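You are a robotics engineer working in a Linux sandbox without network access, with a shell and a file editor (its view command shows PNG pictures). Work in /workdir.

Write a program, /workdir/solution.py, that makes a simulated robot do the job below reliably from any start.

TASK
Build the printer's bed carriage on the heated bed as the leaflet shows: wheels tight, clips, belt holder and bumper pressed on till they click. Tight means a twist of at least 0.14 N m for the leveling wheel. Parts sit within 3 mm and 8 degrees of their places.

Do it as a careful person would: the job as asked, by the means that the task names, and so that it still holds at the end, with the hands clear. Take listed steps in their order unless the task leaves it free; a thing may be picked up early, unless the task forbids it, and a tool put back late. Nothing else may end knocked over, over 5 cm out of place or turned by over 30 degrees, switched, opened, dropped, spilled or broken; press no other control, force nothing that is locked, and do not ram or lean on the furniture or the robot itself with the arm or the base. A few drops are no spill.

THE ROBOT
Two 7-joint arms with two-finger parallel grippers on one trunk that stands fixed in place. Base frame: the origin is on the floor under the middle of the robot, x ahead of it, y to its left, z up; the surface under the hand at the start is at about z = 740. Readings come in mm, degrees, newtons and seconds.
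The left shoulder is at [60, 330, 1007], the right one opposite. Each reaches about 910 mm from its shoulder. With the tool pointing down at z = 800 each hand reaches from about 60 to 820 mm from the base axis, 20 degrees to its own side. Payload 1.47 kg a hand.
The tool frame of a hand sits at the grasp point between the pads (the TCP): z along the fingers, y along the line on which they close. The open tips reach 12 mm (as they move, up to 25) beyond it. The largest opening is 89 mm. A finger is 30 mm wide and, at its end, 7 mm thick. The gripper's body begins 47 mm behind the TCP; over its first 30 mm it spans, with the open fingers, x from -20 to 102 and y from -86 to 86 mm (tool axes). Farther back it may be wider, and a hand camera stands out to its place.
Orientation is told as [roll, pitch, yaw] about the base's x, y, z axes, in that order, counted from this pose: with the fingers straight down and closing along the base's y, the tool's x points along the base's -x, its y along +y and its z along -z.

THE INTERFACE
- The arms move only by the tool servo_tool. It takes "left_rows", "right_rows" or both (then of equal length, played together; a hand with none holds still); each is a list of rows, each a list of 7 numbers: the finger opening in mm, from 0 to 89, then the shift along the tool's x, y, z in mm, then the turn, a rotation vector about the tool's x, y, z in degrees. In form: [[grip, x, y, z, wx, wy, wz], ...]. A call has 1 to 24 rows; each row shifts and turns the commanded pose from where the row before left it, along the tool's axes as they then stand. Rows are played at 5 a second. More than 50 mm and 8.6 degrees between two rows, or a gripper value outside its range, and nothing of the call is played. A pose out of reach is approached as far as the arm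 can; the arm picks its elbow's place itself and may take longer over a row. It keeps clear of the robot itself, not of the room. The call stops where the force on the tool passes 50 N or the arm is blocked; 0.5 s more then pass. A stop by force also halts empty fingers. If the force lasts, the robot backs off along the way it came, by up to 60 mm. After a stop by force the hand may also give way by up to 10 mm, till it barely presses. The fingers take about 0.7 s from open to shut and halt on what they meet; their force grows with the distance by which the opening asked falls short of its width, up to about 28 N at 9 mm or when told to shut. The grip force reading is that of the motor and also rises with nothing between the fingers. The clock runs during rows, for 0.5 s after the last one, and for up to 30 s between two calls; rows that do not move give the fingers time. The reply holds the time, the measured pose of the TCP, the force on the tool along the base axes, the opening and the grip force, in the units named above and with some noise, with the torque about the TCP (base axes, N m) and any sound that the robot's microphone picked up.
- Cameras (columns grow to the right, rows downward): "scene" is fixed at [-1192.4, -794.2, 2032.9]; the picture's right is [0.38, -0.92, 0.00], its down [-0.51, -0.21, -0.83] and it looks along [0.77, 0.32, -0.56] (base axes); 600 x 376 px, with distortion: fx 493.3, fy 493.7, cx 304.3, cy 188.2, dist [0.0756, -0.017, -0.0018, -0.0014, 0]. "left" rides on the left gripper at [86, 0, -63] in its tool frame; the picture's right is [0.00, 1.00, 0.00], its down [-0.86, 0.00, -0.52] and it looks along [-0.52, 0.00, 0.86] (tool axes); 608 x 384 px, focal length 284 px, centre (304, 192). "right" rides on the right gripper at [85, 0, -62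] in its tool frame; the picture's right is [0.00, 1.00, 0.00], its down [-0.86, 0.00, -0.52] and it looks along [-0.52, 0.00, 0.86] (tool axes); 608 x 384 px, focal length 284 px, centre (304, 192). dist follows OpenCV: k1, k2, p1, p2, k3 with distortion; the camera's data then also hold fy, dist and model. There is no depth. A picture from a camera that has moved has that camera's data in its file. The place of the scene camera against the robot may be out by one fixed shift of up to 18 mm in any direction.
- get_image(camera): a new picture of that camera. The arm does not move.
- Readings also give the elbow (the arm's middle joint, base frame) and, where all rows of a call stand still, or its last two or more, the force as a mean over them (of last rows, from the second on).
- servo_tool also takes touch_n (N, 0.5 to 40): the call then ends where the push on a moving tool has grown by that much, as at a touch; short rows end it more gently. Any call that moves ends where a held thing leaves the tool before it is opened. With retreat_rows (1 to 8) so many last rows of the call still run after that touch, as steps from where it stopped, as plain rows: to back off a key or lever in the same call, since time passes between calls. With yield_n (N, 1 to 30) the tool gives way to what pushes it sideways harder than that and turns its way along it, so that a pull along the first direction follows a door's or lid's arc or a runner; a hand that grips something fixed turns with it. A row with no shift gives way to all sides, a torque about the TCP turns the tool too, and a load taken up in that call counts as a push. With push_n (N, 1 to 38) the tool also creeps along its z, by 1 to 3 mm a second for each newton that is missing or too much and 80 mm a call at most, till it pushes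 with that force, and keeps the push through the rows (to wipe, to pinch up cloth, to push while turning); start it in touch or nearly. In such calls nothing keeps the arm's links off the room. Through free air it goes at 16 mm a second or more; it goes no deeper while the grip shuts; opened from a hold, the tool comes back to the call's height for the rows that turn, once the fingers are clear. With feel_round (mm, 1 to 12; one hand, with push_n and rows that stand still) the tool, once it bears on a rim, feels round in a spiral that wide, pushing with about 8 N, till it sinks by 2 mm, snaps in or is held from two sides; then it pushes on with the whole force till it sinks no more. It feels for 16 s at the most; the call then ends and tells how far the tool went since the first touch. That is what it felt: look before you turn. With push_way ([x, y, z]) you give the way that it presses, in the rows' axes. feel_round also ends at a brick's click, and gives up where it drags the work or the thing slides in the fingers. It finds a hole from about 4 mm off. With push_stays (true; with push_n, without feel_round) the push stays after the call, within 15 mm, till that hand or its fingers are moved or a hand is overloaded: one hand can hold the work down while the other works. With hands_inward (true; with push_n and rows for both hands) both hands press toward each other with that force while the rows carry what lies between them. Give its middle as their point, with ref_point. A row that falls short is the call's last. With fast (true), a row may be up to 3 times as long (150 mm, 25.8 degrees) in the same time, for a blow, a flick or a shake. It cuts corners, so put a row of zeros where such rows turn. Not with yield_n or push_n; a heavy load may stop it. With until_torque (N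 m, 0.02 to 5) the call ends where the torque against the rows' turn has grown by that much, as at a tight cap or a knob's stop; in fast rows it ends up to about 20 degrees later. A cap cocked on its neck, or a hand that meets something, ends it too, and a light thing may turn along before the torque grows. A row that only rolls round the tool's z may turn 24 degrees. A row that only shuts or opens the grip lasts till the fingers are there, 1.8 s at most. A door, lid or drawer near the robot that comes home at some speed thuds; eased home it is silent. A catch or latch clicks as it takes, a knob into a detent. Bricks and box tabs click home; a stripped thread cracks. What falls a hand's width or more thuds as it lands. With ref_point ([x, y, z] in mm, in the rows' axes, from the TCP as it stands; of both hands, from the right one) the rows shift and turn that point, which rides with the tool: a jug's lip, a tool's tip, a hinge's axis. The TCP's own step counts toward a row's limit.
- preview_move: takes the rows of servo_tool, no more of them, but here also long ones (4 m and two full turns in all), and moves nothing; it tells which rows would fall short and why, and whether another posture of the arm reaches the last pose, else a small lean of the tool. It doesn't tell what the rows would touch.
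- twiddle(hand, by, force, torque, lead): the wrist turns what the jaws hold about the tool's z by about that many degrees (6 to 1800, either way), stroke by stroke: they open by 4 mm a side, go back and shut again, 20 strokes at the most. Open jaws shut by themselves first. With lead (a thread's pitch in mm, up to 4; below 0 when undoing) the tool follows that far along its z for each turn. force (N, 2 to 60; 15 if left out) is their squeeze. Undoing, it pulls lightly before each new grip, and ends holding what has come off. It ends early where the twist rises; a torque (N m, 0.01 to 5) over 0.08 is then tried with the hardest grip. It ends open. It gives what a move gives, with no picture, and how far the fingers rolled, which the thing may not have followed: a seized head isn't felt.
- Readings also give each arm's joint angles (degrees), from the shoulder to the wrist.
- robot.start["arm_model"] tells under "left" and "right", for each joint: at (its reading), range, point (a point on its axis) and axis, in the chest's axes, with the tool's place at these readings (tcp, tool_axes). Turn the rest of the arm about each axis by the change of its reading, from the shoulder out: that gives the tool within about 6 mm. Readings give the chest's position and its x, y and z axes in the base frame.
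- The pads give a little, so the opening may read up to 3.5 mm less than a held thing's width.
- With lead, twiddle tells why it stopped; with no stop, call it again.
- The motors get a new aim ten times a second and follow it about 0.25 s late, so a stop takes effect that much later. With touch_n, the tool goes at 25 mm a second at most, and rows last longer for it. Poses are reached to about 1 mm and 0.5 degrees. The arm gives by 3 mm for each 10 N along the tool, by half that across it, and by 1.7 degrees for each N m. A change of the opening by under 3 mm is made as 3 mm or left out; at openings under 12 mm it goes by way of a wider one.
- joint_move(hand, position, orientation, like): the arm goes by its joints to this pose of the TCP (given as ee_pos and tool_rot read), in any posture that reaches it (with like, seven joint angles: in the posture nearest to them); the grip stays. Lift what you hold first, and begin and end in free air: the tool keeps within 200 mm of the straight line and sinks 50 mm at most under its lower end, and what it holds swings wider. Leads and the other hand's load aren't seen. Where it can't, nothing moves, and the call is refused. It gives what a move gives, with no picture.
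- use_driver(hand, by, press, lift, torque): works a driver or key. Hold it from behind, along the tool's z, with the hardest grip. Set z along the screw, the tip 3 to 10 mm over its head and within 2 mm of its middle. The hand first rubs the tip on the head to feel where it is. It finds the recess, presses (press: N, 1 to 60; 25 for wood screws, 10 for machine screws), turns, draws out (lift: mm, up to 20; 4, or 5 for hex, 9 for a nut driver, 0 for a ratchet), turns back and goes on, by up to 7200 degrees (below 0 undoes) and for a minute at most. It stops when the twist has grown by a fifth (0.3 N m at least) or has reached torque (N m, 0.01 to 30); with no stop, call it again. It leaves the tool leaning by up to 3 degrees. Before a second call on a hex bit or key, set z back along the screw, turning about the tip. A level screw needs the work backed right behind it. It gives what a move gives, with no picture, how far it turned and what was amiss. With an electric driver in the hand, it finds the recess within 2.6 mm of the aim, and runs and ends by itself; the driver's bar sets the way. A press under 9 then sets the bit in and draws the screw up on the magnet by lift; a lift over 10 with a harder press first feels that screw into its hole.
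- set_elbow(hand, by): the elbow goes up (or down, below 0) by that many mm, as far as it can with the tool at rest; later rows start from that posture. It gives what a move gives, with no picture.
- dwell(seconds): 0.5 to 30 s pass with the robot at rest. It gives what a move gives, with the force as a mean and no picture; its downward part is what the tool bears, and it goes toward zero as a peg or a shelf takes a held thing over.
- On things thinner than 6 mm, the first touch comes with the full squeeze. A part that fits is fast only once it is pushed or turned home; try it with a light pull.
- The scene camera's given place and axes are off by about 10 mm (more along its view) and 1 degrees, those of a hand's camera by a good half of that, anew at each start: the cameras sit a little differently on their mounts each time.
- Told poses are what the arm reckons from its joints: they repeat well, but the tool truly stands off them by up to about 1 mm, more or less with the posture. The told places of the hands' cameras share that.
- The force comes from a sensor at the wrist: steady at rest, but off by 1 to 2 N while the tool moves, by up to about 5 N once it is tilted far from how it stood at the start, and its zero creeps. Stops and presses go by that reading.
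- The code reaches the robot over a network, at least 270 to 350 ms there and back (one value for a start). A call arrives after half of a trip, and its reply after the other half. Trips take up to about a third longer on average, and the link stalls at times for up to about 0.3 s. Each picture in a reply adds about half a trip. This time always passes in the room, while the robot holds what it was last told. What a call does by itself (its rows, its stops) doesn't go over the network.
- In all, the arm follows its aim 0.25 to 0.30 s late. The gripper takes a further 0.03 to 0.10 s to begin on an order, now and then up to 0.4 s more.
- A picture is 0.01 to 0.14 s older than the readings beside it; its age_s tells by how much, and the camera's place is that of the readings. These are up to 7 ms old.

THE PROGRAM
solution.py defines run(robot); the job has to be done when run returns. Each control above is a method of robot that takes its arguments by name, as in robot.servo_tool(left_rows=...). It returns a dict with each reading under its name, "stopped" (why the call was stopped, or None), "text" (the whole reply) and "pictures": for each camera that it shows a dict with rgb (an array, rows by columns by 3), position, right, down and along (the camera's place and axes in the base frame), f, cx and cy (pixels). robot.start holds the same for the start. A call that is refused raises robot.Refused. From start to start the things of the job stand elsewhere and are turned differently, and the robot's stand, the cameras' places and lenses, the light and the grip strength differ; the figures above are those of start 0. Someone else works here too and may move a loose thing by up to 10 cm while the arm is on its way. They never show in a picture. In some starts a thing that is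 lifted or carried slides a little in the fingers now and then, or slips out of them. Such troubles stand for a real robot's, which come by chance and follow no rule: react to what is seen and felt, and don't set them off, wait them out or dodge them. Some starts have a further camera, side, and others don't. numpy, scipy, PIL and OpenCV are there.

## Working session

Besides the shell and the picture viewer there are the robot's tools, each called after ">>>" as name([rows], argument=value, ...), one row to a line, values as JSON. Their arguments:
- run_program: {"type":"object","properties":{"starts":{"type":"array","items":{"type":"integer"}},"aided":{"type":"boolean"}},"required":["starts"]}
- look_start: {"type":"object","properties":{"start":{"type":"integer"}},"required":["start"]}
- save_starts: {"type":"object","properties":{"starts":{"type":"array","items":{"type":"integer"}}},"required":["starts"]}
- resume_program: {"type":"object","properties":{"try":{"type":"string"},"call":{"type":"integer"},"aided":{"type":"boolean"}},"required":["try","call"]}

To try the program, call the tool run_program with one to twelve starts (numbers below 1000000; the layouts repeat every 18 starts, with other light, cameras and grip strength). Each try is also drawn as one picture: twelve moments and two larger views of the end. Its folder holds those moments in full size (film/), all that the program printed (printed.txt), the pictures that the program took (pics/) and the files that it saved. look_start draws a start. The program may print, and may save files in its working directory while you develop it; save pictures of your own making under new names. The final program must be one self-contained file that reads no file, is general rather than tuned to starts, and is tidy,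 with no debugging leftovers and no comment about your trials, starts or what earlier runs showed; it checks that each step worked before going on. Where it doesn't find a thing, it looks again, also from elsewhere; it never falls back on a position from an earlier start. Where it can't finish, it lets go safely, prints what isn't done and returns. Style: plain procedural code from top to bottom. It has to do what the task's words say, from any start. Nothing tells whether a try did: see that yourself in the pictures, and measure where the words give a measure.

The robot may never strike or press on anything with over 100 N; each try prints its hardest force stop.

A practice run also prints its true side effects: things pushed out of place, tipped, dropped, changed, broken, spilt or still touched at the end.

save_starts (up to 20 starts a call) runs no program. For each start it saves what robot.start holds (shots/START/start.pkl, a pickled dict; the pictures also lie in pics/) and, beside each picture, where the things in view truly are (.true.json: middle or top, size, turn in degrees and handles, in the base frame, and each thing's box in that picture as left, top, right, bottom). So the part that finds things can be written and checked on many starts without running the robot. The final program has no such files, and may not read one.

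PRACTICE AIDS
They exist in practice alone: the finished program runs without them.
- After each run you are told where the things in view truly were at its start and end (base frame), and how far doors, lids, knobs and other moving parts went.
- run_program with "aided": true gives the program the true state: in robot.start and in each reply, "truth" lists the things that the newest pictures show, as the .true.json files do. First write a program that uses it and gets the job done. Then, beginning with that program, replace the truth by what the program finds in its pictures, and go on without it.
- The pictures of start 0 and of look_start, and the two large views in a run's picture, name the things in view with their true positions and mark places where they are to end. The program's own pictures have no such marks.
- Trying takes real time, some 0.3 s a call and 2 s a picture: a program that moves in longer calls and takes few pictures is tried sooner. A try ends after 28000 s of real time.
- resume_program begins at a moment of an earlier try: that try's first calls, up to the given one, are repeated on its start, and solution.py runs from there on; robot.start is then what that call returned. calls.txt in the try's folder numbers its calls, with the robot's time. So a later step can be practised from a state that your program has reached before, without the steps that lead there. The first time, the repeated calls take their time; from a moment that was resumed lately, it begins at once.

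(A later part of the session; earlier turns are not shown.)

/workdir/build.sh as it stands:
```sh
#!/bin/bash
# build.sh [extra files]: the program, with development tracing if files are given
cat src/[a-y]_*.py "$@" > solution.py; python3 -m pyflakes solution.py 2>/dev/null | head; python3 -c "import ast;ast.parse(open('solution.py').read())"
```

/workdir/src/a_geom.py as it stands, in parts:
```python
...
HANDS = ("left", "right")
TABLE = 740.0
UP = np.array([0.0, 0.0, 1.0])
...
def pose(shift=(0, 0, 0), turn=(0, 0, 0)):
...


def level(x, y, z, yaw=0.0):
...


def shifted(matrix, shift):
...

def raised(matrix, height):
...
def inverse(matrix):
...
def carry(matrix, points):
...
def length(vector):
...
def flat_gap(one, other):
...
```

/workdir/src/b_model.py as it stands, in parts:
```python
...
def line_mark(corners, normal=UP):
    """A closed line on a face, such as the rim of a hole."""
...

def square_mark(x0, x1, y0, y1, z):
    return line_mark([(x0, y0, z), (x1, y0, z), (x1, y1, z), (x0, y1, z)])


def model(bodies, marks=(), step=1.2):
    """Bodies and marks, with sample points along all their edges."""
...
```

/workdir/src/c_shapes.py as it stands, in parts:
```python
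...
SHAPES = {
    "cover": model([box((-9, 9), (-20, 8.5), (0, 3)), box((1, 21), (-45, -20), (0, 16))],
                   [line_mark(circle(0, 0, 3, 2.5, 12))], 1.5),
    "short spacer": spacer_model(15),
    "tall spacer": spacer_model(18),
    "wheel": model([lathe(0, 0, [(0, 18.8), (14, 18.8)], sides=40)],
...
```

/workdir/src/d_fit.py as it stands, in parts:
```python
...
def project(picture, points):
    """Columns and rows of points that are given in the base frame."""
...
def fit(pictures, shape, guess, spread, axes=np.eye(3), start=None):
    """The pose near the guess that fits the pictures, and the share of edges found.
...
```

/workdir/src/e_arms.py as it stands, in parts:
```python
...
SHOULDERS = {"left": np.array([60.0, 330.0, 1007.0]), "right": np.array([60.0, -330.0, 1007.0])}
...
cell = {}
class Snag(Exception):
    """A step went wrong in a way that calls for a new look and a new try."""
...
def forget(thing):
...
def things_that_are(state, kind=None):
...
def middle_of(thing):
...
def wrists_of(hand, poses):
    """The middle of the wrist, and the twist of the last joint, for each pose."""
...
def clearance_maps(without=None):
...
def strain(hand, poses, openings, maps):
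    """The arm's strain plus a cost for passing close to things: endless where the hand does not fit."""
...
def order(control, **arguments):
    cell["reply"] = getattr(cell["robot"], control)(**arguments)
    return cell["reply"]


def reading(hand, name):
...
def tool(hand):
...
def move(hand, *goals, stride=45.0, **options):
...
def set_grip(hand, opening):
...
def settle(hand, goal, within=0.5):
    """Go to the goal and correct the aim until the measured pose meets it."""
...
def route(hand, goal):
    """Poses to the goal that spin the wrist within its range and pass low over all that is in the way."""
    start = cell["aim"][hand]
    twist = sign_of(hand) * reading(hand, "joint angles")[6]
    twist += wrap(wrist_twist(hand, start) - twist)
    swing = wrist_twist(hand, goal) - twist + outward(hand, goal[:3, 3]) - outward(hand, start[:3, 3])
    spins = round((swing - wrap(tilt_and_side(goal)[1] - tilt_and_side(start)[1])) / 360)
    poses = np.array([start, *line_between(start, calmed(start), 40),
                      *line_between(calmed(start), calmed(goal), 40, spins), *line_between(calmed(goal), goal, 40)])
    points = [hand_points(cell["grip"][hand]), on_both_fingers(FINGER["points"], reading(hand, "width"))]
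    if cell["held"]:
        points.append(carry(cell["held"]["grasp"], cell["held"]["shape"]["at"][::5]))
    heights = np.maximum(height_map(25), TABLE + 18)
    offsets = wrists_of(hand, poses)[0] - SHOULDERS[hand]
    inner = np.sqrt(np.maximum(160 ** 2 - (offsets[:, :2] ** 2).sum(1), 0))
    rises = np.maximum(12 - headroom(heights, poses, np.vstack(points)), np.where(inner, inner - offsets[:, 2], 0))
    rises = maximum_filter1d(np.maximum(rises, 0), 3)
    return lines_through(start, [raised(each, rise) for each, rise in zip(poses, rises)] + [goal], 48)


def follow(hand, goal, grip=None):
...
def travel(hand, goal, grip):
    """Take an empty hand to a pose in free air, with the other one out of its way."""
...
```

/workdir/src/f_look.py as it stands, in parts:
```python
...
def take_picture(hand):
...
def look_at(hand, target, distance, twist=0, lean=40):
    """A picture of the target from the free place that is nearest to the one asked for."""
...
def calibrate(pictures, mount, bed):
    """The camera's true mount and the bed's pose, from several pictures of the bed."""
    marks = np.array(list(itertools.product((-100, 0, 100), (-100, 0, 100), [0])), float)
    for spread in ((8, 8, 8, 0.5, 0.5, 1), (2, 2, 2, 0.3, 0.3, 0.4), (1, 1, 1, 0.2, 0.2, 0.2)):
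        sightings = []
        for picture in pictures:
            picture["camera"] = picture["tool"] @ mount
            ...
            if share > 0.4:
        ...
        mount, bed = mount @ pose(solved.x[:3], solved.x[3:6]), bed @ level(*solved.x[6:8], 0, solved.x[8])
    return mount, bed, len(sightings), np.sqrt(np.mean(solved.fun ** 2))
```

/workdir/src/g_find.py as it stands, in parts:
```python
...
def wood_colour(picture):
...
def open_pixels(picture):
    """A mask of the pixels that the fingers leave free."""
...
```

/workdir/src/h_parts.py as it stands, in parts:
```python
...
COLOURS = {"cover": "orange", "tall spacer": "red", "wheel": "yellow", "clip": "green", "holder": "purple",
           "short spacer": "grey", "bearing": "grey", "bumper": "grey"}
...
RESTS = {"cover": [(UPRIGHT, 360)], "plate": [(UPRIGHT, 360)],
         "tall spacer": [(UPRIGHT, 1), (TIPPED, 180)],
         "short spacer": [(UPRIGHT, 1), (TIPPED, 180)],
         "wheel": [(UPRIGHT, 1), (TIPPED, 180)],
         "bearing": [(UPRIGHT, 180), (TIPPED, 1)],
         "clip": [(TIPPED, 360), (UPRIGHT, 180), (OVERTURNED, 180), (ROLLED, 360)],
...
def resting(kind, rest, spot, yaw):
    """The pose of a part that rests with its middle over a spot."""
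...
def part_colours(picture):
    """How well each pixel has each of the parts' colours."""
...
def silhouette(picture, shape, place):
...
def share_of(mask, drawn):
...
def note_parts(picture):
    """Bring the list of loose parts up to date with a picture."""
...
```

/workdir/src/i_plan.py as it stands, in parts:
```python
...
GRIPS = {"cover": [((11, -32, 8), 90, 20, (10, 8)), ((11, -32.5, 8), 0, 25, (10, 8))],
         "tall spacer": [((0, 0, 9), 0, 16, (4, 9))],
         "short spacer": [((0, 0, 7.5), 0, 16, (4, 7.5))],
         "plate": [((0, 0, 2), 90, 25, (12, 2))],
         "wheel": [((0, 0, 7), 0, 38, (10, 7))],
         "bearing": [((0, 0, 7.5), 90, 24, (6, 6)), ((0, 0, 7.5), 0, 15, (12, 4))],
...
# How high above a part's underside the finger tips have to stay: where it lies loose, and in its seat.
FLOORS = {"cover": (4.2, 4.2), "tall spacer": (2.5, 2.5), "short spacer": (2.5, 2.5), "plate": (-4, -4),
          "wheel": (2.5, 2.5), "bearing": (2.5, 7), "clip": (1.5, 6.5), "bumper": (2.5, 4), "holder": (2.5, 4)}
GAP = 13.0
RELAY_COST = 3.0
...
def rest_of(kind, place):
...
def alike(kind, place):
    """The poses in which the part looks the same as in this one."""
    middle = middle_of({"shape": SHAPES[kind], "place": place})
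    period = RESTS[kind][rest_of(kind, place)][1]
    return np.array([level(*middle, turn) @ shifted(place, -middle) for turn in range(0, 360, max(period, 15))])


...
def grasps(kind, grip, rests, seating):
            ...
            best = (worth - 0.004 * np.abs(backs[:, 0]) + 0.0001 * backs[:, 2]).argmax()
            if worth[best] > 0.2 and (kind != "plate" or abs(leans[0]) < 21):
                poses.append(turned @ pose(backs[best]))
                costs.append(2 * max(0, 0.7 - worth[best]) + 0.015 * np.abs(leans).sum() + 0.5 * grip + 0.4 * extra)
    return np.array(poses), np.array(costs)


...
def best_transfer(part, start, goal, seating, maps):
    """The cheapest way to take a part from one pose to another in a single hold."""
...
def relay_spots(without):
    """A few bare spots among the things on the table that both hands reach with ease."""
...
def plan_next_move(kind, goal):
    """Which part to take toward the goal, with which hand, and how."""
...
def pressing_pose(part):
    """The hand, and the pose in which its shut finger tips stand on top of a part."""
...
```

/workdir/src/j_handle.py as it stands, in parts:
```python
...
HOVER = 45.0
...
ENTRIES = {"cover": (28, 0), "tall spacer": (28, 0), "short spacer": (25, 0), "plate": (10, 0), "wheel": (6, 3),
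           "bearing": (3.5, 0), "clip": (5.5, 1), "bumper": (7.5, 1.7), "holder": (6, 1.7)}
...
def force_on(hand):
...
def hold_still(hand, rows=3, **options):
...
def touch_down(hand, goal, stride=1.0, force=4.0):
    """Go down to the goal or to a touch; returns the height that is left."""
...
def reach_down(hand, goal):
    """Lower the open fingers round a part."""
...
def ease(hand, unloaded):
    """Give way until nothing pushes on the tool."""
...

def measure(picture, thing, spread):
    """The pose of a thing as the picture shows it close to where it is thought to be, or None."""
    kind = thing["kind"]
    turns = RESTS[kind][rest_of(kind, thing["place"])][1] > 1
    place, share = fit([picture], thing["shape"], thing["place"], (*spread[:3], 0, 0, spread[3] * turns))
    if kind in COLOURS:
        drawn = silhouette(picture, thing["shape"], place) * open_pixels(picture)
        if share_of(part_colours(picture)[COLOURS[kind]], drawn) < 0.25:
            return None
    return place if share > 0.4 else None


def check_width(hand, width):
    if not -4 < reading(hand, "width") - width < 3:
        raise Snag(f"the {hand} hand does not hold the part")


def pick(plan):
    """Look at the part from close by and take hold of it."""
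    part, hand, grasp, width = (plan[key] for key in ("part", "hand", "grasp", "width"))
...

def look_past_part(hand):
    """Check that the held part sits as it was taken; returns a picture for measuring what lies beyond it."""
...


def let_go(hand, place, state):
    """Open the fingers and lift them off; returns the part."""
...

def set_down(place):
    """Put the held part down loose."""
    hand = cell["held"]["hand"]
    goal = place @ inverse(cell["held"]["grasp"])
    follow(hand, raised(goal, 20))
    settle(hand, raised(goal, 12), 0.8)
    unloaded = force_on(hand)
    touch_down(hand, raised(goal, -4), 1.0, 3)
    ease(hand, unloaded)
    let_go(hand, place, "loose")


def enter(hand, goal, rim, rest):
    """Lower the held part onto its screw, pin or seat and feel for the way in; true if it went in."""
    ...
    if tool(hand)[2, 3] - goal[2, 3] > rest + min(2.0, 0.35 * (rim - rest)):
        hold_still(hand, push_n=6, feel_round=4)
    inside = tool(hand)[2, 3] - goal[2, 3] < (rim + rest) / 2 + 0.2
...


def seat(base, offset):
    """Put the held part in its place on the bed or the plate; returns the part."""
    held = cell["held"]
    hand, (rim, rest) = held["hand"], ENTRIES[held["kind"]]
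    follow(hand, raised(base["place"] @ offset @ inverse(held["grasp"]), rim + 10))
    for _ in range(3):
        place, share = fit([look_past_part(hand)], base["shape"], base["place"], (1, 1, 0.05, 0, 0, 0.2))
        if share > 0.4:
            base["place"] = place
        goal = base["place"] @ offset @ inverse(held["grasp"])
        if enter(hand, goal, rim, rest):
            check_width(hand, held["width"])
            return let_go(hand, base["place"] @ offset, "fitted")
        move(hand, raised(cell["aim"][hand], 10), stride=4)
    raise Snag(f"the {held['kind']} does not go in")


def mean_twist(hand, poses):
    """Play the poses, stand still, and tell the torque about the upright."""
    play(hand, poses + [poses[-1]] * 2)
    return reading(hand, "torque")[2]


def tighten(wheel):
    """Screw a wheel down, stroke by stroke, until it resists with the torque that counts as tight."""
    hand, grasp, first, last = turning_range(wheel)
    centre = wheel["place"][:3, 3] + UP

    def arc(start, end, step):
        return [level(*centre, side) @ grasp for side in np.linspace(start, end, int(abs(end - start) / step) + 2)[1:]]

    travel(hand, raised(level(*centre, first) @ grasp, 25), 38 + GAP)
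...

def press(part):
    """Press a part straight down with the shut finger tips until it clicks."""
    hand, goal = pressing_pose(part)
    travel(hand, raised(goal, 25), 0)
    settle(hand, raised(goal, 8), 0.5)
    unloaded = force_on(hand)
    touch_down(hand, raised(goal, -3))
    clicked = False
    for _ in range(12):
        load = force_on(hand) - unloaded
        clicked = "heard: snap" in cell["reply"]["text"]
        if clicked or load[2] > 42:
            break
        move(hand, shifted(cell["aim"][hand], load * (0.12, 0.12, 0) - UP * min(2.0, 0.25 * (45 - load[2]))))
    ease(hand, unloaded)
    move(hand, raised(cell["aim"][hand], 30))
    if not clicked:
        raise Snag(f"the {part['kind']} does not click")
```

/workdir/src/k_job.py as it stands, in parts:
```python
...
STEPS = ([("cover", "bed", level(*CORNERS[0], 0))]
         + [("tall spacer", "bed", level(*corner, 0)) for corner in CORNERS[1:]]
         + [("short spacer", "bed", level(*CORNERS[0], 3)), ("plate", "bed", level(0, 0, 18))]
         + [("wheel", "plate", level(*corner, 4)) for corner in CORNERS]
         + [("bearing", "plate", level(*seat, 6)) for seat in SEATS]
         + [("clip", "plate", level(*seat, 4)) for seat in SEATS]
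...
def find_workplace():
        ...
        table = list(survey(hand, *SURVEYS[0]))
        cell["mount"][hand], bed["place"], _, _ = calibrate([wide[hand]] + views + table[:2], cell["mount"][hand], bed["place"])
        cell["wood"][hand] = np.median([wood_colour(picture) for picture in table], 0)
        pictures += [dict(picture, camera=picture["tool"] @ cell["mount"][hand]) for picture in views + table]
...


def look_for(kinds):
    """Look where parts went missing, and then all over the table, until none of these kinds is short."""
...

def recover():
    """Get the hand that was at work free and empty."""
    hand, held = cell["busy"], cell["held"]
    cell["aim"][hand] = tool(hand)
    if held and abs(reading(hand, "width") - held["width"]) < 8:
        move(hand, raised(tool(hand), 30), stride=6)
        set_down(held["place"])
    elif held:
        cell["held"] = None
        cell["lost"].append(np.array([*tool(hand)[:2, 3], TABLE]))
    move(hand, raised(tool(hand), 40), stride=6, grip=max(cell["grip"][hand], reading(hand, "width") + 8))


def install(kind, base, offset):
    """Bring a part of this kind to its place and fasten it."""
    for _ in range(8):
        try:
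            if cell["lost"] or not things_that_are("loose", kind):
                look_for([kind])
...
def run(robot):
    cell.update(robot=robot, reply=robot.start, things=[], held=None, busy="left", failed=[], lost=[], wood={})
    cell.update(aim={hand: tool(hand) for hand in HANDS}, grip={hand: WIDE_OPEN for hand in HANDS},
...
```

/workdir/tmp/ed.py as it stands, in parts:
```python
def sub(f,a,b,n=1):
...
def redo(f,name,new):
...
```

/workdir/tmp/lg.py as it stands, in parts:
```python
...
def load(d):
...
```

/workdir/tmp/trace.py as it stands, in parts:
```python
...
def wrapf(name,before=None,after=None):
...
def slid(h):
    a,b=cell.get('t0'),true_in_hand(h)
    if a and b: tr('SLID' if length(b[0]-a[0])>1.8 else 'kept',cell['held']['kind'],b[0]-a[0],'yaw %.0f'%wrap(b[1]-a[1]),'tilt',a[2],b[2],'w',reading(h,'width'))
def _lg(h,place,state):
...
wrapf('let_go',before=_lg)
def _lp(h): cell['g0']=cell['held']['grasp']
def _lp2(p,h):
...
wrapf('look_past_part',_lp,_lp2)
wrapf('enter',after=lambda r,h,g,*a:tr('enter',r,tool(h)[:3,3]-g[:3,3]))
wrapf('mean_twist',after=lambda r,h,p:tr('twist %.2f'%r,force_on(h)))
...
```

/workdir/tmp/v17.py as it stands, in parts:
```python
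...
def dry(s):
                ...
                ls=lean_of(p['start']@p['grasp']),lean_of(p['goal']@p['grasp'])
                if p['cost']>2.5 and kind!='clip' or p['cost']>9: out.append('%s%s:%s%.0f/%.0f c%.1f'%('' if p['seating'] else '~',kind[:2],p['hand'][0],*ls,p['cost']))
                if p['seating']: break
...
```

```bash
cd /workdir/tmp; cat > w6.py <<'E'
from lg import *
import collections,multiprocessing as mp
def one(run):
    out=[];L=load(run);cell['wood']={h:np.median([wood_colour(p) for p in L[:18] if p['hand']==h],0) for h in HANDS}
    for p in L[18:]:
        if p['held']: continue
        th=[dict(t,shape=SHAPES[t['kind']]) for t in p['things']];C=None
        for kind,on,off in STEPS:
            base=[t for t in th if t['kind']==on][0]
            if on=='plate' and base['state']!='fitted' or kind=='plate': continue
            P=base['place']@off
            loc=carry(inverse(p['camera']),P[:3,3]);uv=project(p,P[:3,3])
            if loc[2]>210 or not (60<uv[0]<548 and 50<uv[1]<340): continue
            me=[t for t in th if t['kind']==kind and t['state']=='fitted' and flat_gap(t['place'],P)<5]
            if me and me[0] is not [t for t in th if t['state']=='fitted'][-1]: continue
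            nxt=STEPS[sum(t['state']=='fitted' for t in th):][:4]
            if not me and not any(s[0]==kind for s in nxt): continue
            q=dict(p,blockers=p['blockers']+[(t['shape']['bodies'],t['place']) for t in th if t['state']=='fitted' and not (me and t is me[0])])
            if kind=='wheel': P=raised(P,2)
            Q,s=fit([q],SHAPES[kind],P,(1.2,1.2,1,0,0,2*(RESTS[kind][rest_of(kind,P)][1]>1)))
            if C is None: C=part_colours(p)
            col=share_of(C[COLOURS[kind]],silhouette(p,SHAPES[kind],Q)*open_pixels(p))
            out.append((kind,bool(me),run[-1],p['call'],s,col,*(Q-P)[:3,3]))
    return out
R=sum(mp.Pool(5).map(one,sys.argv[1:]),[])
for k in COLOURS:
    for pres in (True,False):
        a=np.array([r[4:] for r in R if r[0]==k and r[1]==pres])
        if len(a): print('%-12s'%k,pres,len(a),'share',np.percentile(a[:,0],[0,10,50,90,100]),'col',np.percentile(a[:,1],[0,50,100]),'flat max %.1f'%np.hypot(a[:,2],a[:,3]).max(),'z',np.percentile(a[:,4],[0,50,100]))
E
nproc; python3 w6.py 027_start{2,4,5,6,7}
```

```text
2
cover        True 5 share [0.77 0.81 0.86 0.88 0.88] col [0.88 0.93 0.95] flat max 0.9 z [-0.48  0.52  0.85]
tall spacer  True 17 share [0.7  0.78 0.86 0.93 0.94] col [0.69 0.82 0.89] flat max 2.0 z [-1.2  -0.1   1.06]
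tall spacer  False 6 share [0.16 0.17 0.24 0.29 0.32] col [0. 0. 0.] flat max 1.2 z [-0.68  0.23  0.59]
wheel        True 20 share [0.42 0.43 0.53 0.57 0.6 ] col [0.22 0.92 0.97] flat max 2.0 z [-0.32  0.42  0.99]
wheel        False 18 share [0.07 0.08 0.16 0.25 0.29] col [0. 0. 0.] flat max 3.3 z [-1.01  0.46  1.74]
clip         True 14 share [0.3  0.43 0.54 0.74 0.76] col [0.38 0.71 0.88] flat max 3.3 z [-1.84 -0.44  0.98]
clip         False 54 share [0.   0.2  0.4  0.53 0.68] col [0.   0.   0.12] flat max 3.4 z [-1.82 -0.47  1.67]
holder       True 4 share [0.79 0.8  0.82 0.9  0.94] col [0.59 0.65 0.79] flat max 3.0 z [0.04 0.53 0.72]
holder       False 16 share [0.04 0.12 0.22 0.29 0.33] col [0. 0. 0.] flat max 3.9 z [-0.94  0.23  1.7 ]
short spacer True 5 share [0.78 0.81 0.89 0.94 0.96] col [0.64 0.83 0.84] flat max 1.5 z [-0.23 -0.11  0.76]
short spacer False 8 share [0.28 0.29 0.37 0.44 0.45] col [0.14 0.46 0.74] flat max 2.1 z [-0.28  0.29  1.1 ]
bearing      True 15 share [0.82 0.83 0.89 0.92 0.97] col [0.56 0.69 0.82] flat max 2.8 z [-0.89 -0.34  0.82]
bearing      False 38 share [0.   0.11 0.47 0.62 0.8 ] col [0. 1. 1.] flat max 3.0 z [-1.55 -0.33  1.04]
bumper       True 4 share [0.83 0.84 0.89 0.94 0.94] col [0.66 0.81 0.95] flat max 2.2 z [0.54 0.76 1.02]
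bumper       False 12 share [0.   0.   0.   0.28 0.45] col [0.   0.96 1.  ] flat max 1.8 z [-1.1   0.    1.78]
```

```bash
cd /workdir/tmp; cat > e1.py <<'E'
from ed import *
sub('e_arms.py','''    cell["reply"] = getattr(cell["robot"], control)(**arguments)
''','''    cell["reply"] = getattr(cell["robot"], control)(**arguments)
    cell["clicked"] |= "heard: snap" in cell["reply"]["text"]
''')
sub('e_arms.py','''    offsets = wrists_of(hand, poses)[0] - SHOULDERS[hand]
    inner = np.sqrt(np.maximum(160 ** 2 - (offsets[:, :2] ** 2).sum(1), 0))
''','''    offsets = wrists_of(hand, poses)[0] - SHOULDERS[hand]
    spans = np.linalg.norm(offsets[:, :2], axis=1)
    poses[:, :2, 3] -= offsets[:, :2] * np.maximum(1 - np.sqrt(644 ** 2 - offsets[:, 2] ** 2) / spans, 0)[:, None]
    inner = np.sqrt(np.maximum(160 ** 2 - spans ** 2, 0))
''')
sub('i_plan.py','''    middle = middle_of({"shape": SHAPES[kind], "place": place})
    period = RESTS[kind][rest_of(kind, place)][1]
    return np.array([level(*middle, turn) @ shifted(place, -middle) for turn in range(0, 360, max(period, 15))])
''','''    rest, period = RESTS[kind][rest_of(kind, place)]
    ground = place @ inverse(resting(kind, rest, (0, 0, 0), 0))
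    return np.array([ground @ resting(kind, rest, (0, 0, 0), turn) for turn in range(0, 360, max(period, 15))])
''')
sub('i_plan.py','''            if worth[best] > 0.2 and (kind != "plate" or abs(leans[0]) < 21):
                poses.append(turned @ pose(backs[best]))
                costs.append(2 * max(0, 0.7 - worth[best]) + 0.015 * np.abs(leans).sum() + 0.5 * grip + 0.4 * extra)
''','''            if worth[best] > 0.2 + 0.1 * seating and (kind != "plate" or abs(leans[0]) < 21):
                poses.append(turned @ pose(backs[best]))
                costs.append(2 * max(0, 0.7 - worth[best]) + 0.015 * np.abs(leans).sum() + 0.5 * grip + 0.4 * extra
                             + 0.1 * seating * max(0, abs(leans[1]) - 20))
''')
sub('i_plan.py','"plate": (-4, -4)','"plate": (-3, -4)')
redo('j_handle.py','measure','''
def measure(picture, thing, spread):
    """The pose of a thing as the picture shows it close to where it is thought to be, or None.

    The spread tells how far it may be off sideways, in height and in its turn.
    """
    kind, (aside, height, turn) = thing["kind"], spread
    others = [(other["shape"]["bodies"], other["place"]) for other in things_that_are("fitted") if other is not thing]
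    picture = dict(picture, blockers=picture["blockers"] + others)
    turns = kind not in RESTS or RESTS[kind][rest_of(kind, thing["place"])][1] > 1
    place, share = fit([picture], thing["shape"], thing["place"], (aside, aside, height, 0, 0, turn * turns))
    if kind not in COLOURS:
        return place if share > 0.35 else None
    drawn = silhouette(picture, thing["shape"], place) * open_pixels(picture)
    colour = share_of(part_colours(picture)[COLOURS[kind]], drawn)
    if COLOURS[kind] == "grey":
        return place if colour > 0.25 and share > (0.4 if thing["state"] == "loose" else 0.65) else None
    return place if colour > 0.1 and share > 0.25 else None
''')
redo('j_handle.py','pick','''
def lose(part, spot):
    forget(part)
    cell["lost"].append(spot)


def pick(plan):
    """Look at the part from close by and take hold of it."""
    part, hand, grasp, width = (plan[key] for key in ("part", "hand", "grasp", "width"))
    part["place"] = plan["start"]
    travel(hand, raised(part["place"] @ grasp, HOVER), width + GAP)
    picture = take_picture(hand)
    place = measure(picture, part, (3, 0.1, 2 if part["kind"] == "plate" else 5))
    if place is None:
        lose(part, middle_of(part))
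        raise Snag(f"the {part['kind']} is not where it was")
    part.update(place=place, quality=2.0)
    note_parts(picture)
    part["quality"] = 0.0
    goal = place @ grasp
    if np.isinf(strain(hand, goal[None], (width + 3, width + GAP - 3), clearance_maps(part))[0]):
        raise Snag(f"no room for the fingers at the {part['kind']}")
    reach_down(hand, goal)
    set_grip(hand, 0)
    check_width(hand, width)
    middle = np.array(GRIPS[part["kind"]][0][0])
    shift = carry(inverse(tool(hand)) @ place, middle) - carry(inverse(grasp), middle)
    forget(part)
    cell["held"] = dict(part, hand=hand, width=width, grasp=shifted(inverse(grasp), shift * (1, 0, 1)))
''')
redo('j_handle.py','look_past_part','')
redo('j_handle.py','set_down','''
def set_down(place):
    """Put the held part down loose."""
    hand = cell["held"]["hand"]
    goal = place @ inverse(cell["held"]["grasp"])
    follow(hand, raised(goal, 25))
    settle(hand, raised(goal, 25), 0.8)
    unloaded = force_on(hand)
    if touch_down(hand, raised(goal, 7), 2.5, 5) < 2:
        touch_down(hand, raised(goal, -4), 1.0, 3)
    ease(hand, unloaded)
    let_go(hand, place, "loose")
''')
sub('j_handle.py','hold_still(hand, push_n=6, feel_round=4)','hold_still(hand, push_n=6, feel_round=4, push_way=(-goal[2, :3]).tolist())')
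redo('j_handle.py','seat','''
def seat(base, offset):
    """Put the held part in its place on the bed or the plate; returns the part."""
    held = cell["held"]
    hand, (rim, rest) = held["hand"], ENTRIES[held["kind"]]
    follow(hand, raised(base["place"] @ offset @ inverse(held["grasp"]), rim + 12))
    cell["clicked"] = False
    for _ in range(2):
        check_width(hand, held["width"])
        picture = take_picture(hand)
        picture["blockers"].append((held["shape"]["bodies"], tool(hand) @ held["grasp"]))
        place = measure(picture, base, (1.5, 0.05, 0.3))
        if place is not None:
            base["place"] = place
        if enter(hand, base["place"] @ offset @ inverse(held["grasp"]), rim, rest):
            check_width(hand, held["width"])
            return let_go(hand, base["place"] @ offset, "fitted")
        move(hand, raised(cell["aim"][hand], 12), stride=4)
    raise Snag(f"the {held['kind']} does not go in")


def check_place(part):
    """Make sure by sight that a part sits in its place, if need be from several sides."""
    hand = cell["busy"]
    for twist in (None, 0, 70, -70):
        picture = take_picture(hand) if twist is None else look_at(hand, middle_of(part), 160, twist, 20)
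        if measure(picture, part, (1.2, 1.5, 0.5)) is not None:
            return
    lose(part, middle_of(part))
    raise Snag(f"the {part['kind']} is not in its place")
''')
redo('j_handle.py','press','''
def press(part):
    """Press a part straight down with the shut finger tips until it clicks."""
    hand, goal = pressing_pose(part)
    travel(hand, raised(goal, 25), 0)
    settle(hand, raised(goal, 10), 0.5)
    unloaded = force_on(hand)
    if touch_down(hand, raised(goal, -3)) < 7:
        for _ in range(12):
            load = force_on(hand) - unloaded
            if cell["clicked"] or load[2] > 42:
                break
            move(hand, shifted(cell["aim"][hand], load * (0.12, 0.12, 0) - UP * min(2.0, 0.25 * (45 - load[2]))))
    ease(hand, unloaded)
    move(hand, raised(cell["aim"][hand], 30))
    if not cell["clicked"]:
        part["state"] = "loose"
        raise Snag(f"the {part['kind']} does not click")
''')
redo('k_job.py','recover','''
def recover():
    """Get the hand that was at work free and empty."""
    hand, held = cell["busy"], cell["held"]
    cell["aim"][hand] = tool(hand)
    if held and reading(hand, "width") > 4:
        move(hand, raised(tool(hand), 30), stride=6)
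        try:
            set_down(held["place"])
            return
        except Snag:
            touch_down(hand, raised(tool(hand), TABLE - tool(hand)[2, 3]), 2.5)
    if held:
        cell["held"] = None
        cell["lost"].append(np.array([*tool(hand)[:2, 3], TABLE]))
    set_grip(hand, max(cell["grip"][hand], reading(hand, "width") + 8))
    move(hand, raised(tool(hand), 40), stride=6)
''')
redo('k_job.py','install','''
def bring(kind, base, offset):
    """Bring a part of this kind to its place, if need be by way of the table; returns the part."""
    for _ in range(4):
        if cell["lost"] or not things_that_are("loose", kind):
            look_for([kind])
        if not things_that_are("loose", kind):
            raise Snag(f"no {kind} is to be seen")
        plan = plan_next_move(kind, base["place"] @ offset)
        cell["failed"].append(plan["start"] @ plan["grasp"])
        pick(plan)
        cell["failed"][-1] = plan["goal"] @ plan["grasp"]
        part = seat(base, inverse(base["place"]) @ plan["goal"]) if plan["seating"] else set_down(plan["goal"])
        cell["failed"].pop()
        if plan["seating"]:
            return part
    raise Snag(f"no hold lets the {kind} go in")


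def install(kind, base, offset):
    """Do one step of the leaflet, with new tries after whatever goes wrong."""
    part = None
    for _ in range(8):
        try:
            if not any(thing is part for thing in things_that_are("fitted")):
                part = bring(kind, base, offset)
            check_place(part)
            if kind == "wheel":
                tighten(part)
            if kind in ("clip", "bumper", "holder"):
                press(part)
            return
        except Snag as snag:
            print(f"{snag}: trying again")
            recover()
    raise Snag(f"the {kind} could not be fitted")
''')
sub('k_job.py','busy="left", failed=[], lost=[], wood={})','busy="left", clicked=False, failed=[],\n                lost=[], wood={})')
sub('j_handle.py','''    let_go(hand, place, "loose")''','''    return let_go(hand, place, "loose")''')
sub('b_model.py' if 'def square_mark' in open('/workdir/src/b_model.py').read() else 'a_geom.py','''def square_mark(x0, x1, y0, y1, z):
    return line_mark([(x0, y0, z), (x1, y0, z), (x1, y1, z), (x0, y1, z)])


''','')
sub('f_look.py','return mount, bed, len(sightings), np.sqrt(np.mean(solved.fun ** 2))','return mount, bed')
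sub('k_job.py','''        cell["mount"][hand], bed["place"], _, _ = calibrate([wide[hand]] + views + table[:2], cell["mount"][hand], bed["place"])
''','''        cell["mount"][hand], bed["place"] = calibrate([wide[hand], *views, *table[:2]], cell["mount"][hand],
                                                      bed["place"])
''')
T='/workdir/tmp/trace.py'
s=open(T).read();a=s.index('def _lp(h)');b=s.index("wrapf('enter'")
s=s[:a]+s[b:].replace("wrapf('enter',after=","wrapf('enter',before=lambda h,*a:slid(h),after=")
s=s.replace("length(b[0]-a[0])>1.8","abs((b[0]-a[0])[2])>1.8 or length(b[0]-a[0])>3.5")
open(T,'w').write(s)
E
python3 e1.py; cd ..; ./build.sh; cd tmp; ls world*; time (python3 v17.py 18 19 20 21 22 23 24 25 26 > o1.txt & python3 v17.py 27 28 29 30 31 32 33 34 35 > o2.txt; wait); cat o1.txt o2.txt
```

```text
world0.pkl
world1.pkl
world10.pkl
world11.pkl
world12.pkl
world13.pkl
world14.pkl
world15.pkl
world16.pkl
world17.pkl
world2.pkl
world3.pkl
world4.pkl
world5.pkl
world6.pkl
world7.pkl
world8.pkl
world9.pklTraceback (most recent call last):
  File "/workdir/tmp/v17.py", line 22, in <module>
    for s in map(int,sys.argv[1:]): dry(s)
                                    ~~~^^^
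  File "/workdir/tmp/v17.py", line 4, in dry
    cell.update(pickle.load(open('world%d.pkl'%s,'rb')));cell.update(failed=[],busy='left');cell['things']=[t for t in cell['things'] if t['kind']!='bulk']
                            ~~~~^^^^^^^^^^^^^^^^^^^^^^
FileNotFoundError: [Errno 2] No such file or directory: 'world27.pkl'
Traceback (most recent call last):
  File "/workdir/tmp/v17.py", line 22, in <module>
    for s in map(int,sys.argv[1:]): dry(s)
                                    ~~~^^^
  File "/workdir/tmp/v17.py", line 4, in dry
    cell.update(pickle.load(open('world%d.pkl'%s,'rb')));cell.update(failed=[],busy='left');cell['things']=[t for t in cell['things'] if t['kind']!='bulk']
                            ~~~~^^^^^^^^^^^^^^^^^^^^^^
FileNotFoundError: [Errno 2] No such file or directory: 'world18.pkl'

real	0m0.774s
user	0m1.156s
sys	0m0.148s
```

```bash
cd /workdir/tmp; export OMP_NUM_THREADS=1; time (python3 v17.py 0 1 2 3 4 5 6 7 8 > o1.txt & python3 v17.py 9 10 11 12 13 14 15 16 17 > o2.txt; wait); cat o1.txt o2.txt
```

```text
0 19s ~cl:r-25/65 c9.1 | ~cl:l-25/65 c9.5 | ~cl:r-0/0 c23.1 | ~cl:r0/0 c23.0 | ~cl:r0/0 c23.0 | ~cl:r0/0 c23.0 | LOOP
1 22s co:r10/10 c3.8 | ~cl:r0/0 c23.1 | ~cl:r0/0 c23.0 | ~cl:r0/0 c23.0 | ~cl:r0/0 c23.0 | LOOP | ~cl:r0/0 c23.2
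2 17s co:l-10/-10 c3.4
3 21s co:l5/5 c2.8 | ~sh:r5/5 c5.3 | turn l 110 l10
4 17s co:l0/0 c2.7
5 19s ta:r-15/-15 c2.7 | wh:r-5/-5 c2.5 | be:r-0/0 c2.7 | ~cl:r0/0 c23.2 | ~cl:r65/-25 c9.6 | ~cl:r-10/-10 c23.7 | ~cl:r-5/-5 c23.2 | ~cl:r-5/-5 c23.2 | ~cl:r-5/-5 c23.2 | LOOP
6 21s 
7 20s ~be:r-20/-20 c6.1
8 18s co:r10/10 c3.3 | ~cl:r0/0 c23.5
9 19s ta:l35/35 c3.5 | turn l 150 l5 | be:l15/15 c2.7
10 18s co:l0/0 c3.5 | ~cl:r0/0 c23.2 | ~cl:r0/0 c23.0 | ~cl:r0/0 c23.0 | ~cl:r0/0 c23.0 | LOOP
11 18s sh:r25/25 c2.7
12 20s co:l0/0 c3.0 | ~cl:r5/5 c23.2 | ~cl:r5/5 c23.2 | ~cl:r5/5 c23.2 | ~cl:r5/5 c23.2 | LOOP
13 24s co:l-0/0 c2.6 | ~cl:r-5/-5 c23.3 | ~cl:r0/0 c23.0 | ~cl:r0/0 c23.0 | ~cl:r0/0 c23.0 | LOOP | ~cl:r0/0 c23.2
14 17s co:l20/20 c2.5 | sh:r25/25 c3.9 | wh:r25/25 c3.4 | ~cl:r5/5 c23.3 | ~cl:r0/0 c23.0 | ~cl:r0/0 c23.0 | ~cl:r0/0 c23.0 | LOOP
15 17s co:l-0/0 c2.8 | be:r-0/0 c2.7
16 19s be:r0/0 c2.6
17 18s co:l10/10 c3.0 | be:r10/10 c3.1
real	2m54.001s
user	5m33.798s
sys	0m7.321s
```

```bash
cd /workdir/tmp; cat > e2.py <<'E'
from ed import *
redo('i_plan.py','best_relay','''
def best_relay(part, goal, maps):
    """The first leg of the cheapest way to the goal with new holds taken on the table."""
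    kind, best = part["kind"], {"cost": np.inf}
    wanted = rest_of(kind, goal)
    rests = [wanted] if rest_of(kind, part["place"]) == wanted else [wanted, 1 - wanted, rest_of(kind, part["place"])]
    for rest, spot in itertools.product(dict.fromkeys(rests), relay_spots(part)):
        relays = RELAY_COST if rest == wanted else 2.5 * RELAY_COST
        for yaw in range(0, RESTS[kind][rest][1], 30):
            between = resting(kind, RESTS[kind][rest][0], spot, yaw)
            first = best_transfer(part, part["place"], between, False, maps)
            if first["cost"] + relays < best["cost"]:
                onward = goal if rest == wanted else resting(kind, RESTS[kind][wanted][0], spot, yaw)
                cost = first["cost"] + relays + best_transfer(part, between, onward, rest == wanted, maps)["cost"]
                if cost < best["cost"]:
                    best = dict(first, cost=cost)
    return best
''')
E
python3 e2.py; export OMP_NUM_THREADS=1; sed -i "s/p\['cost'\]>9:/p['cost']>8:/" v17.py; time (python3 v17.py 0 1 2 3 4 5 6 7 8 > o1.txt & python3 v17.py 9 10 11 12 13 14 15 16 17 > o2.txt; wait); cat o1.txt o2.txt
```

```text
0 18s ~cl:r-25/65 c9.1 | ~cl:l-25/65 c9.5 | ~cl:r-0/0 c10.5
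1 20s co:r10/10 c3.8 | ~cl:r0/0 c10.1 | ~cl:r0/0 c10.1
2 18s co:l-10/-10 c3.4
3 22s co:l5/5 c2.8 | ~sh:r5/5 c5.3 | turn l 110 l10
4 18s co:l0/0 c2.7
5 21s ta:r-15/-15 c2.7 | wh:r-5/-5 c2.5 | be:r-0/0 c2.7 | ~cl:r0/0 c10.3 | ~cl:r-10/-10 c10.9
6 23s 
7 22s ~be:r-20/-20 c6.1
8 20s co:r10/10 c3.3 | ~cl:r0/0 c10.9
9 18s ta:l35/35 c3.5 | turn l 150 l5 | be:l15/15 c2.7
10 18s co:l0/0 c3.5 | ~cl:r0/0 c10.8
11 18s sh:r25/25 c2.7
12 19s co:l0/0 c3.0 | ~cl:r5/5 c10.2
13 21s co:l-0/0 c2.6 | ~cl:r-5/-5 c10.9 | ~cl:r0/0 c11.2
14 17s co:l20/20 c2.5 | sh:r25/25 c3.9 | wh:r25/25 c3.4 | ~cl:r5/5 c10.4
15 17s co:l-0/0 c2.8 | be:r-0/0 c2.7
16 20s be:r0/0 c2.6
17 18s co:l10/10 c3.0 | be:r10/10 c3.1
real	3m2.252s
user	5m39.559s
sys	0m7.229s
```

```bash
cd /workdir; ./build.sh tmp/trace.py
```

```text
(no output)
```

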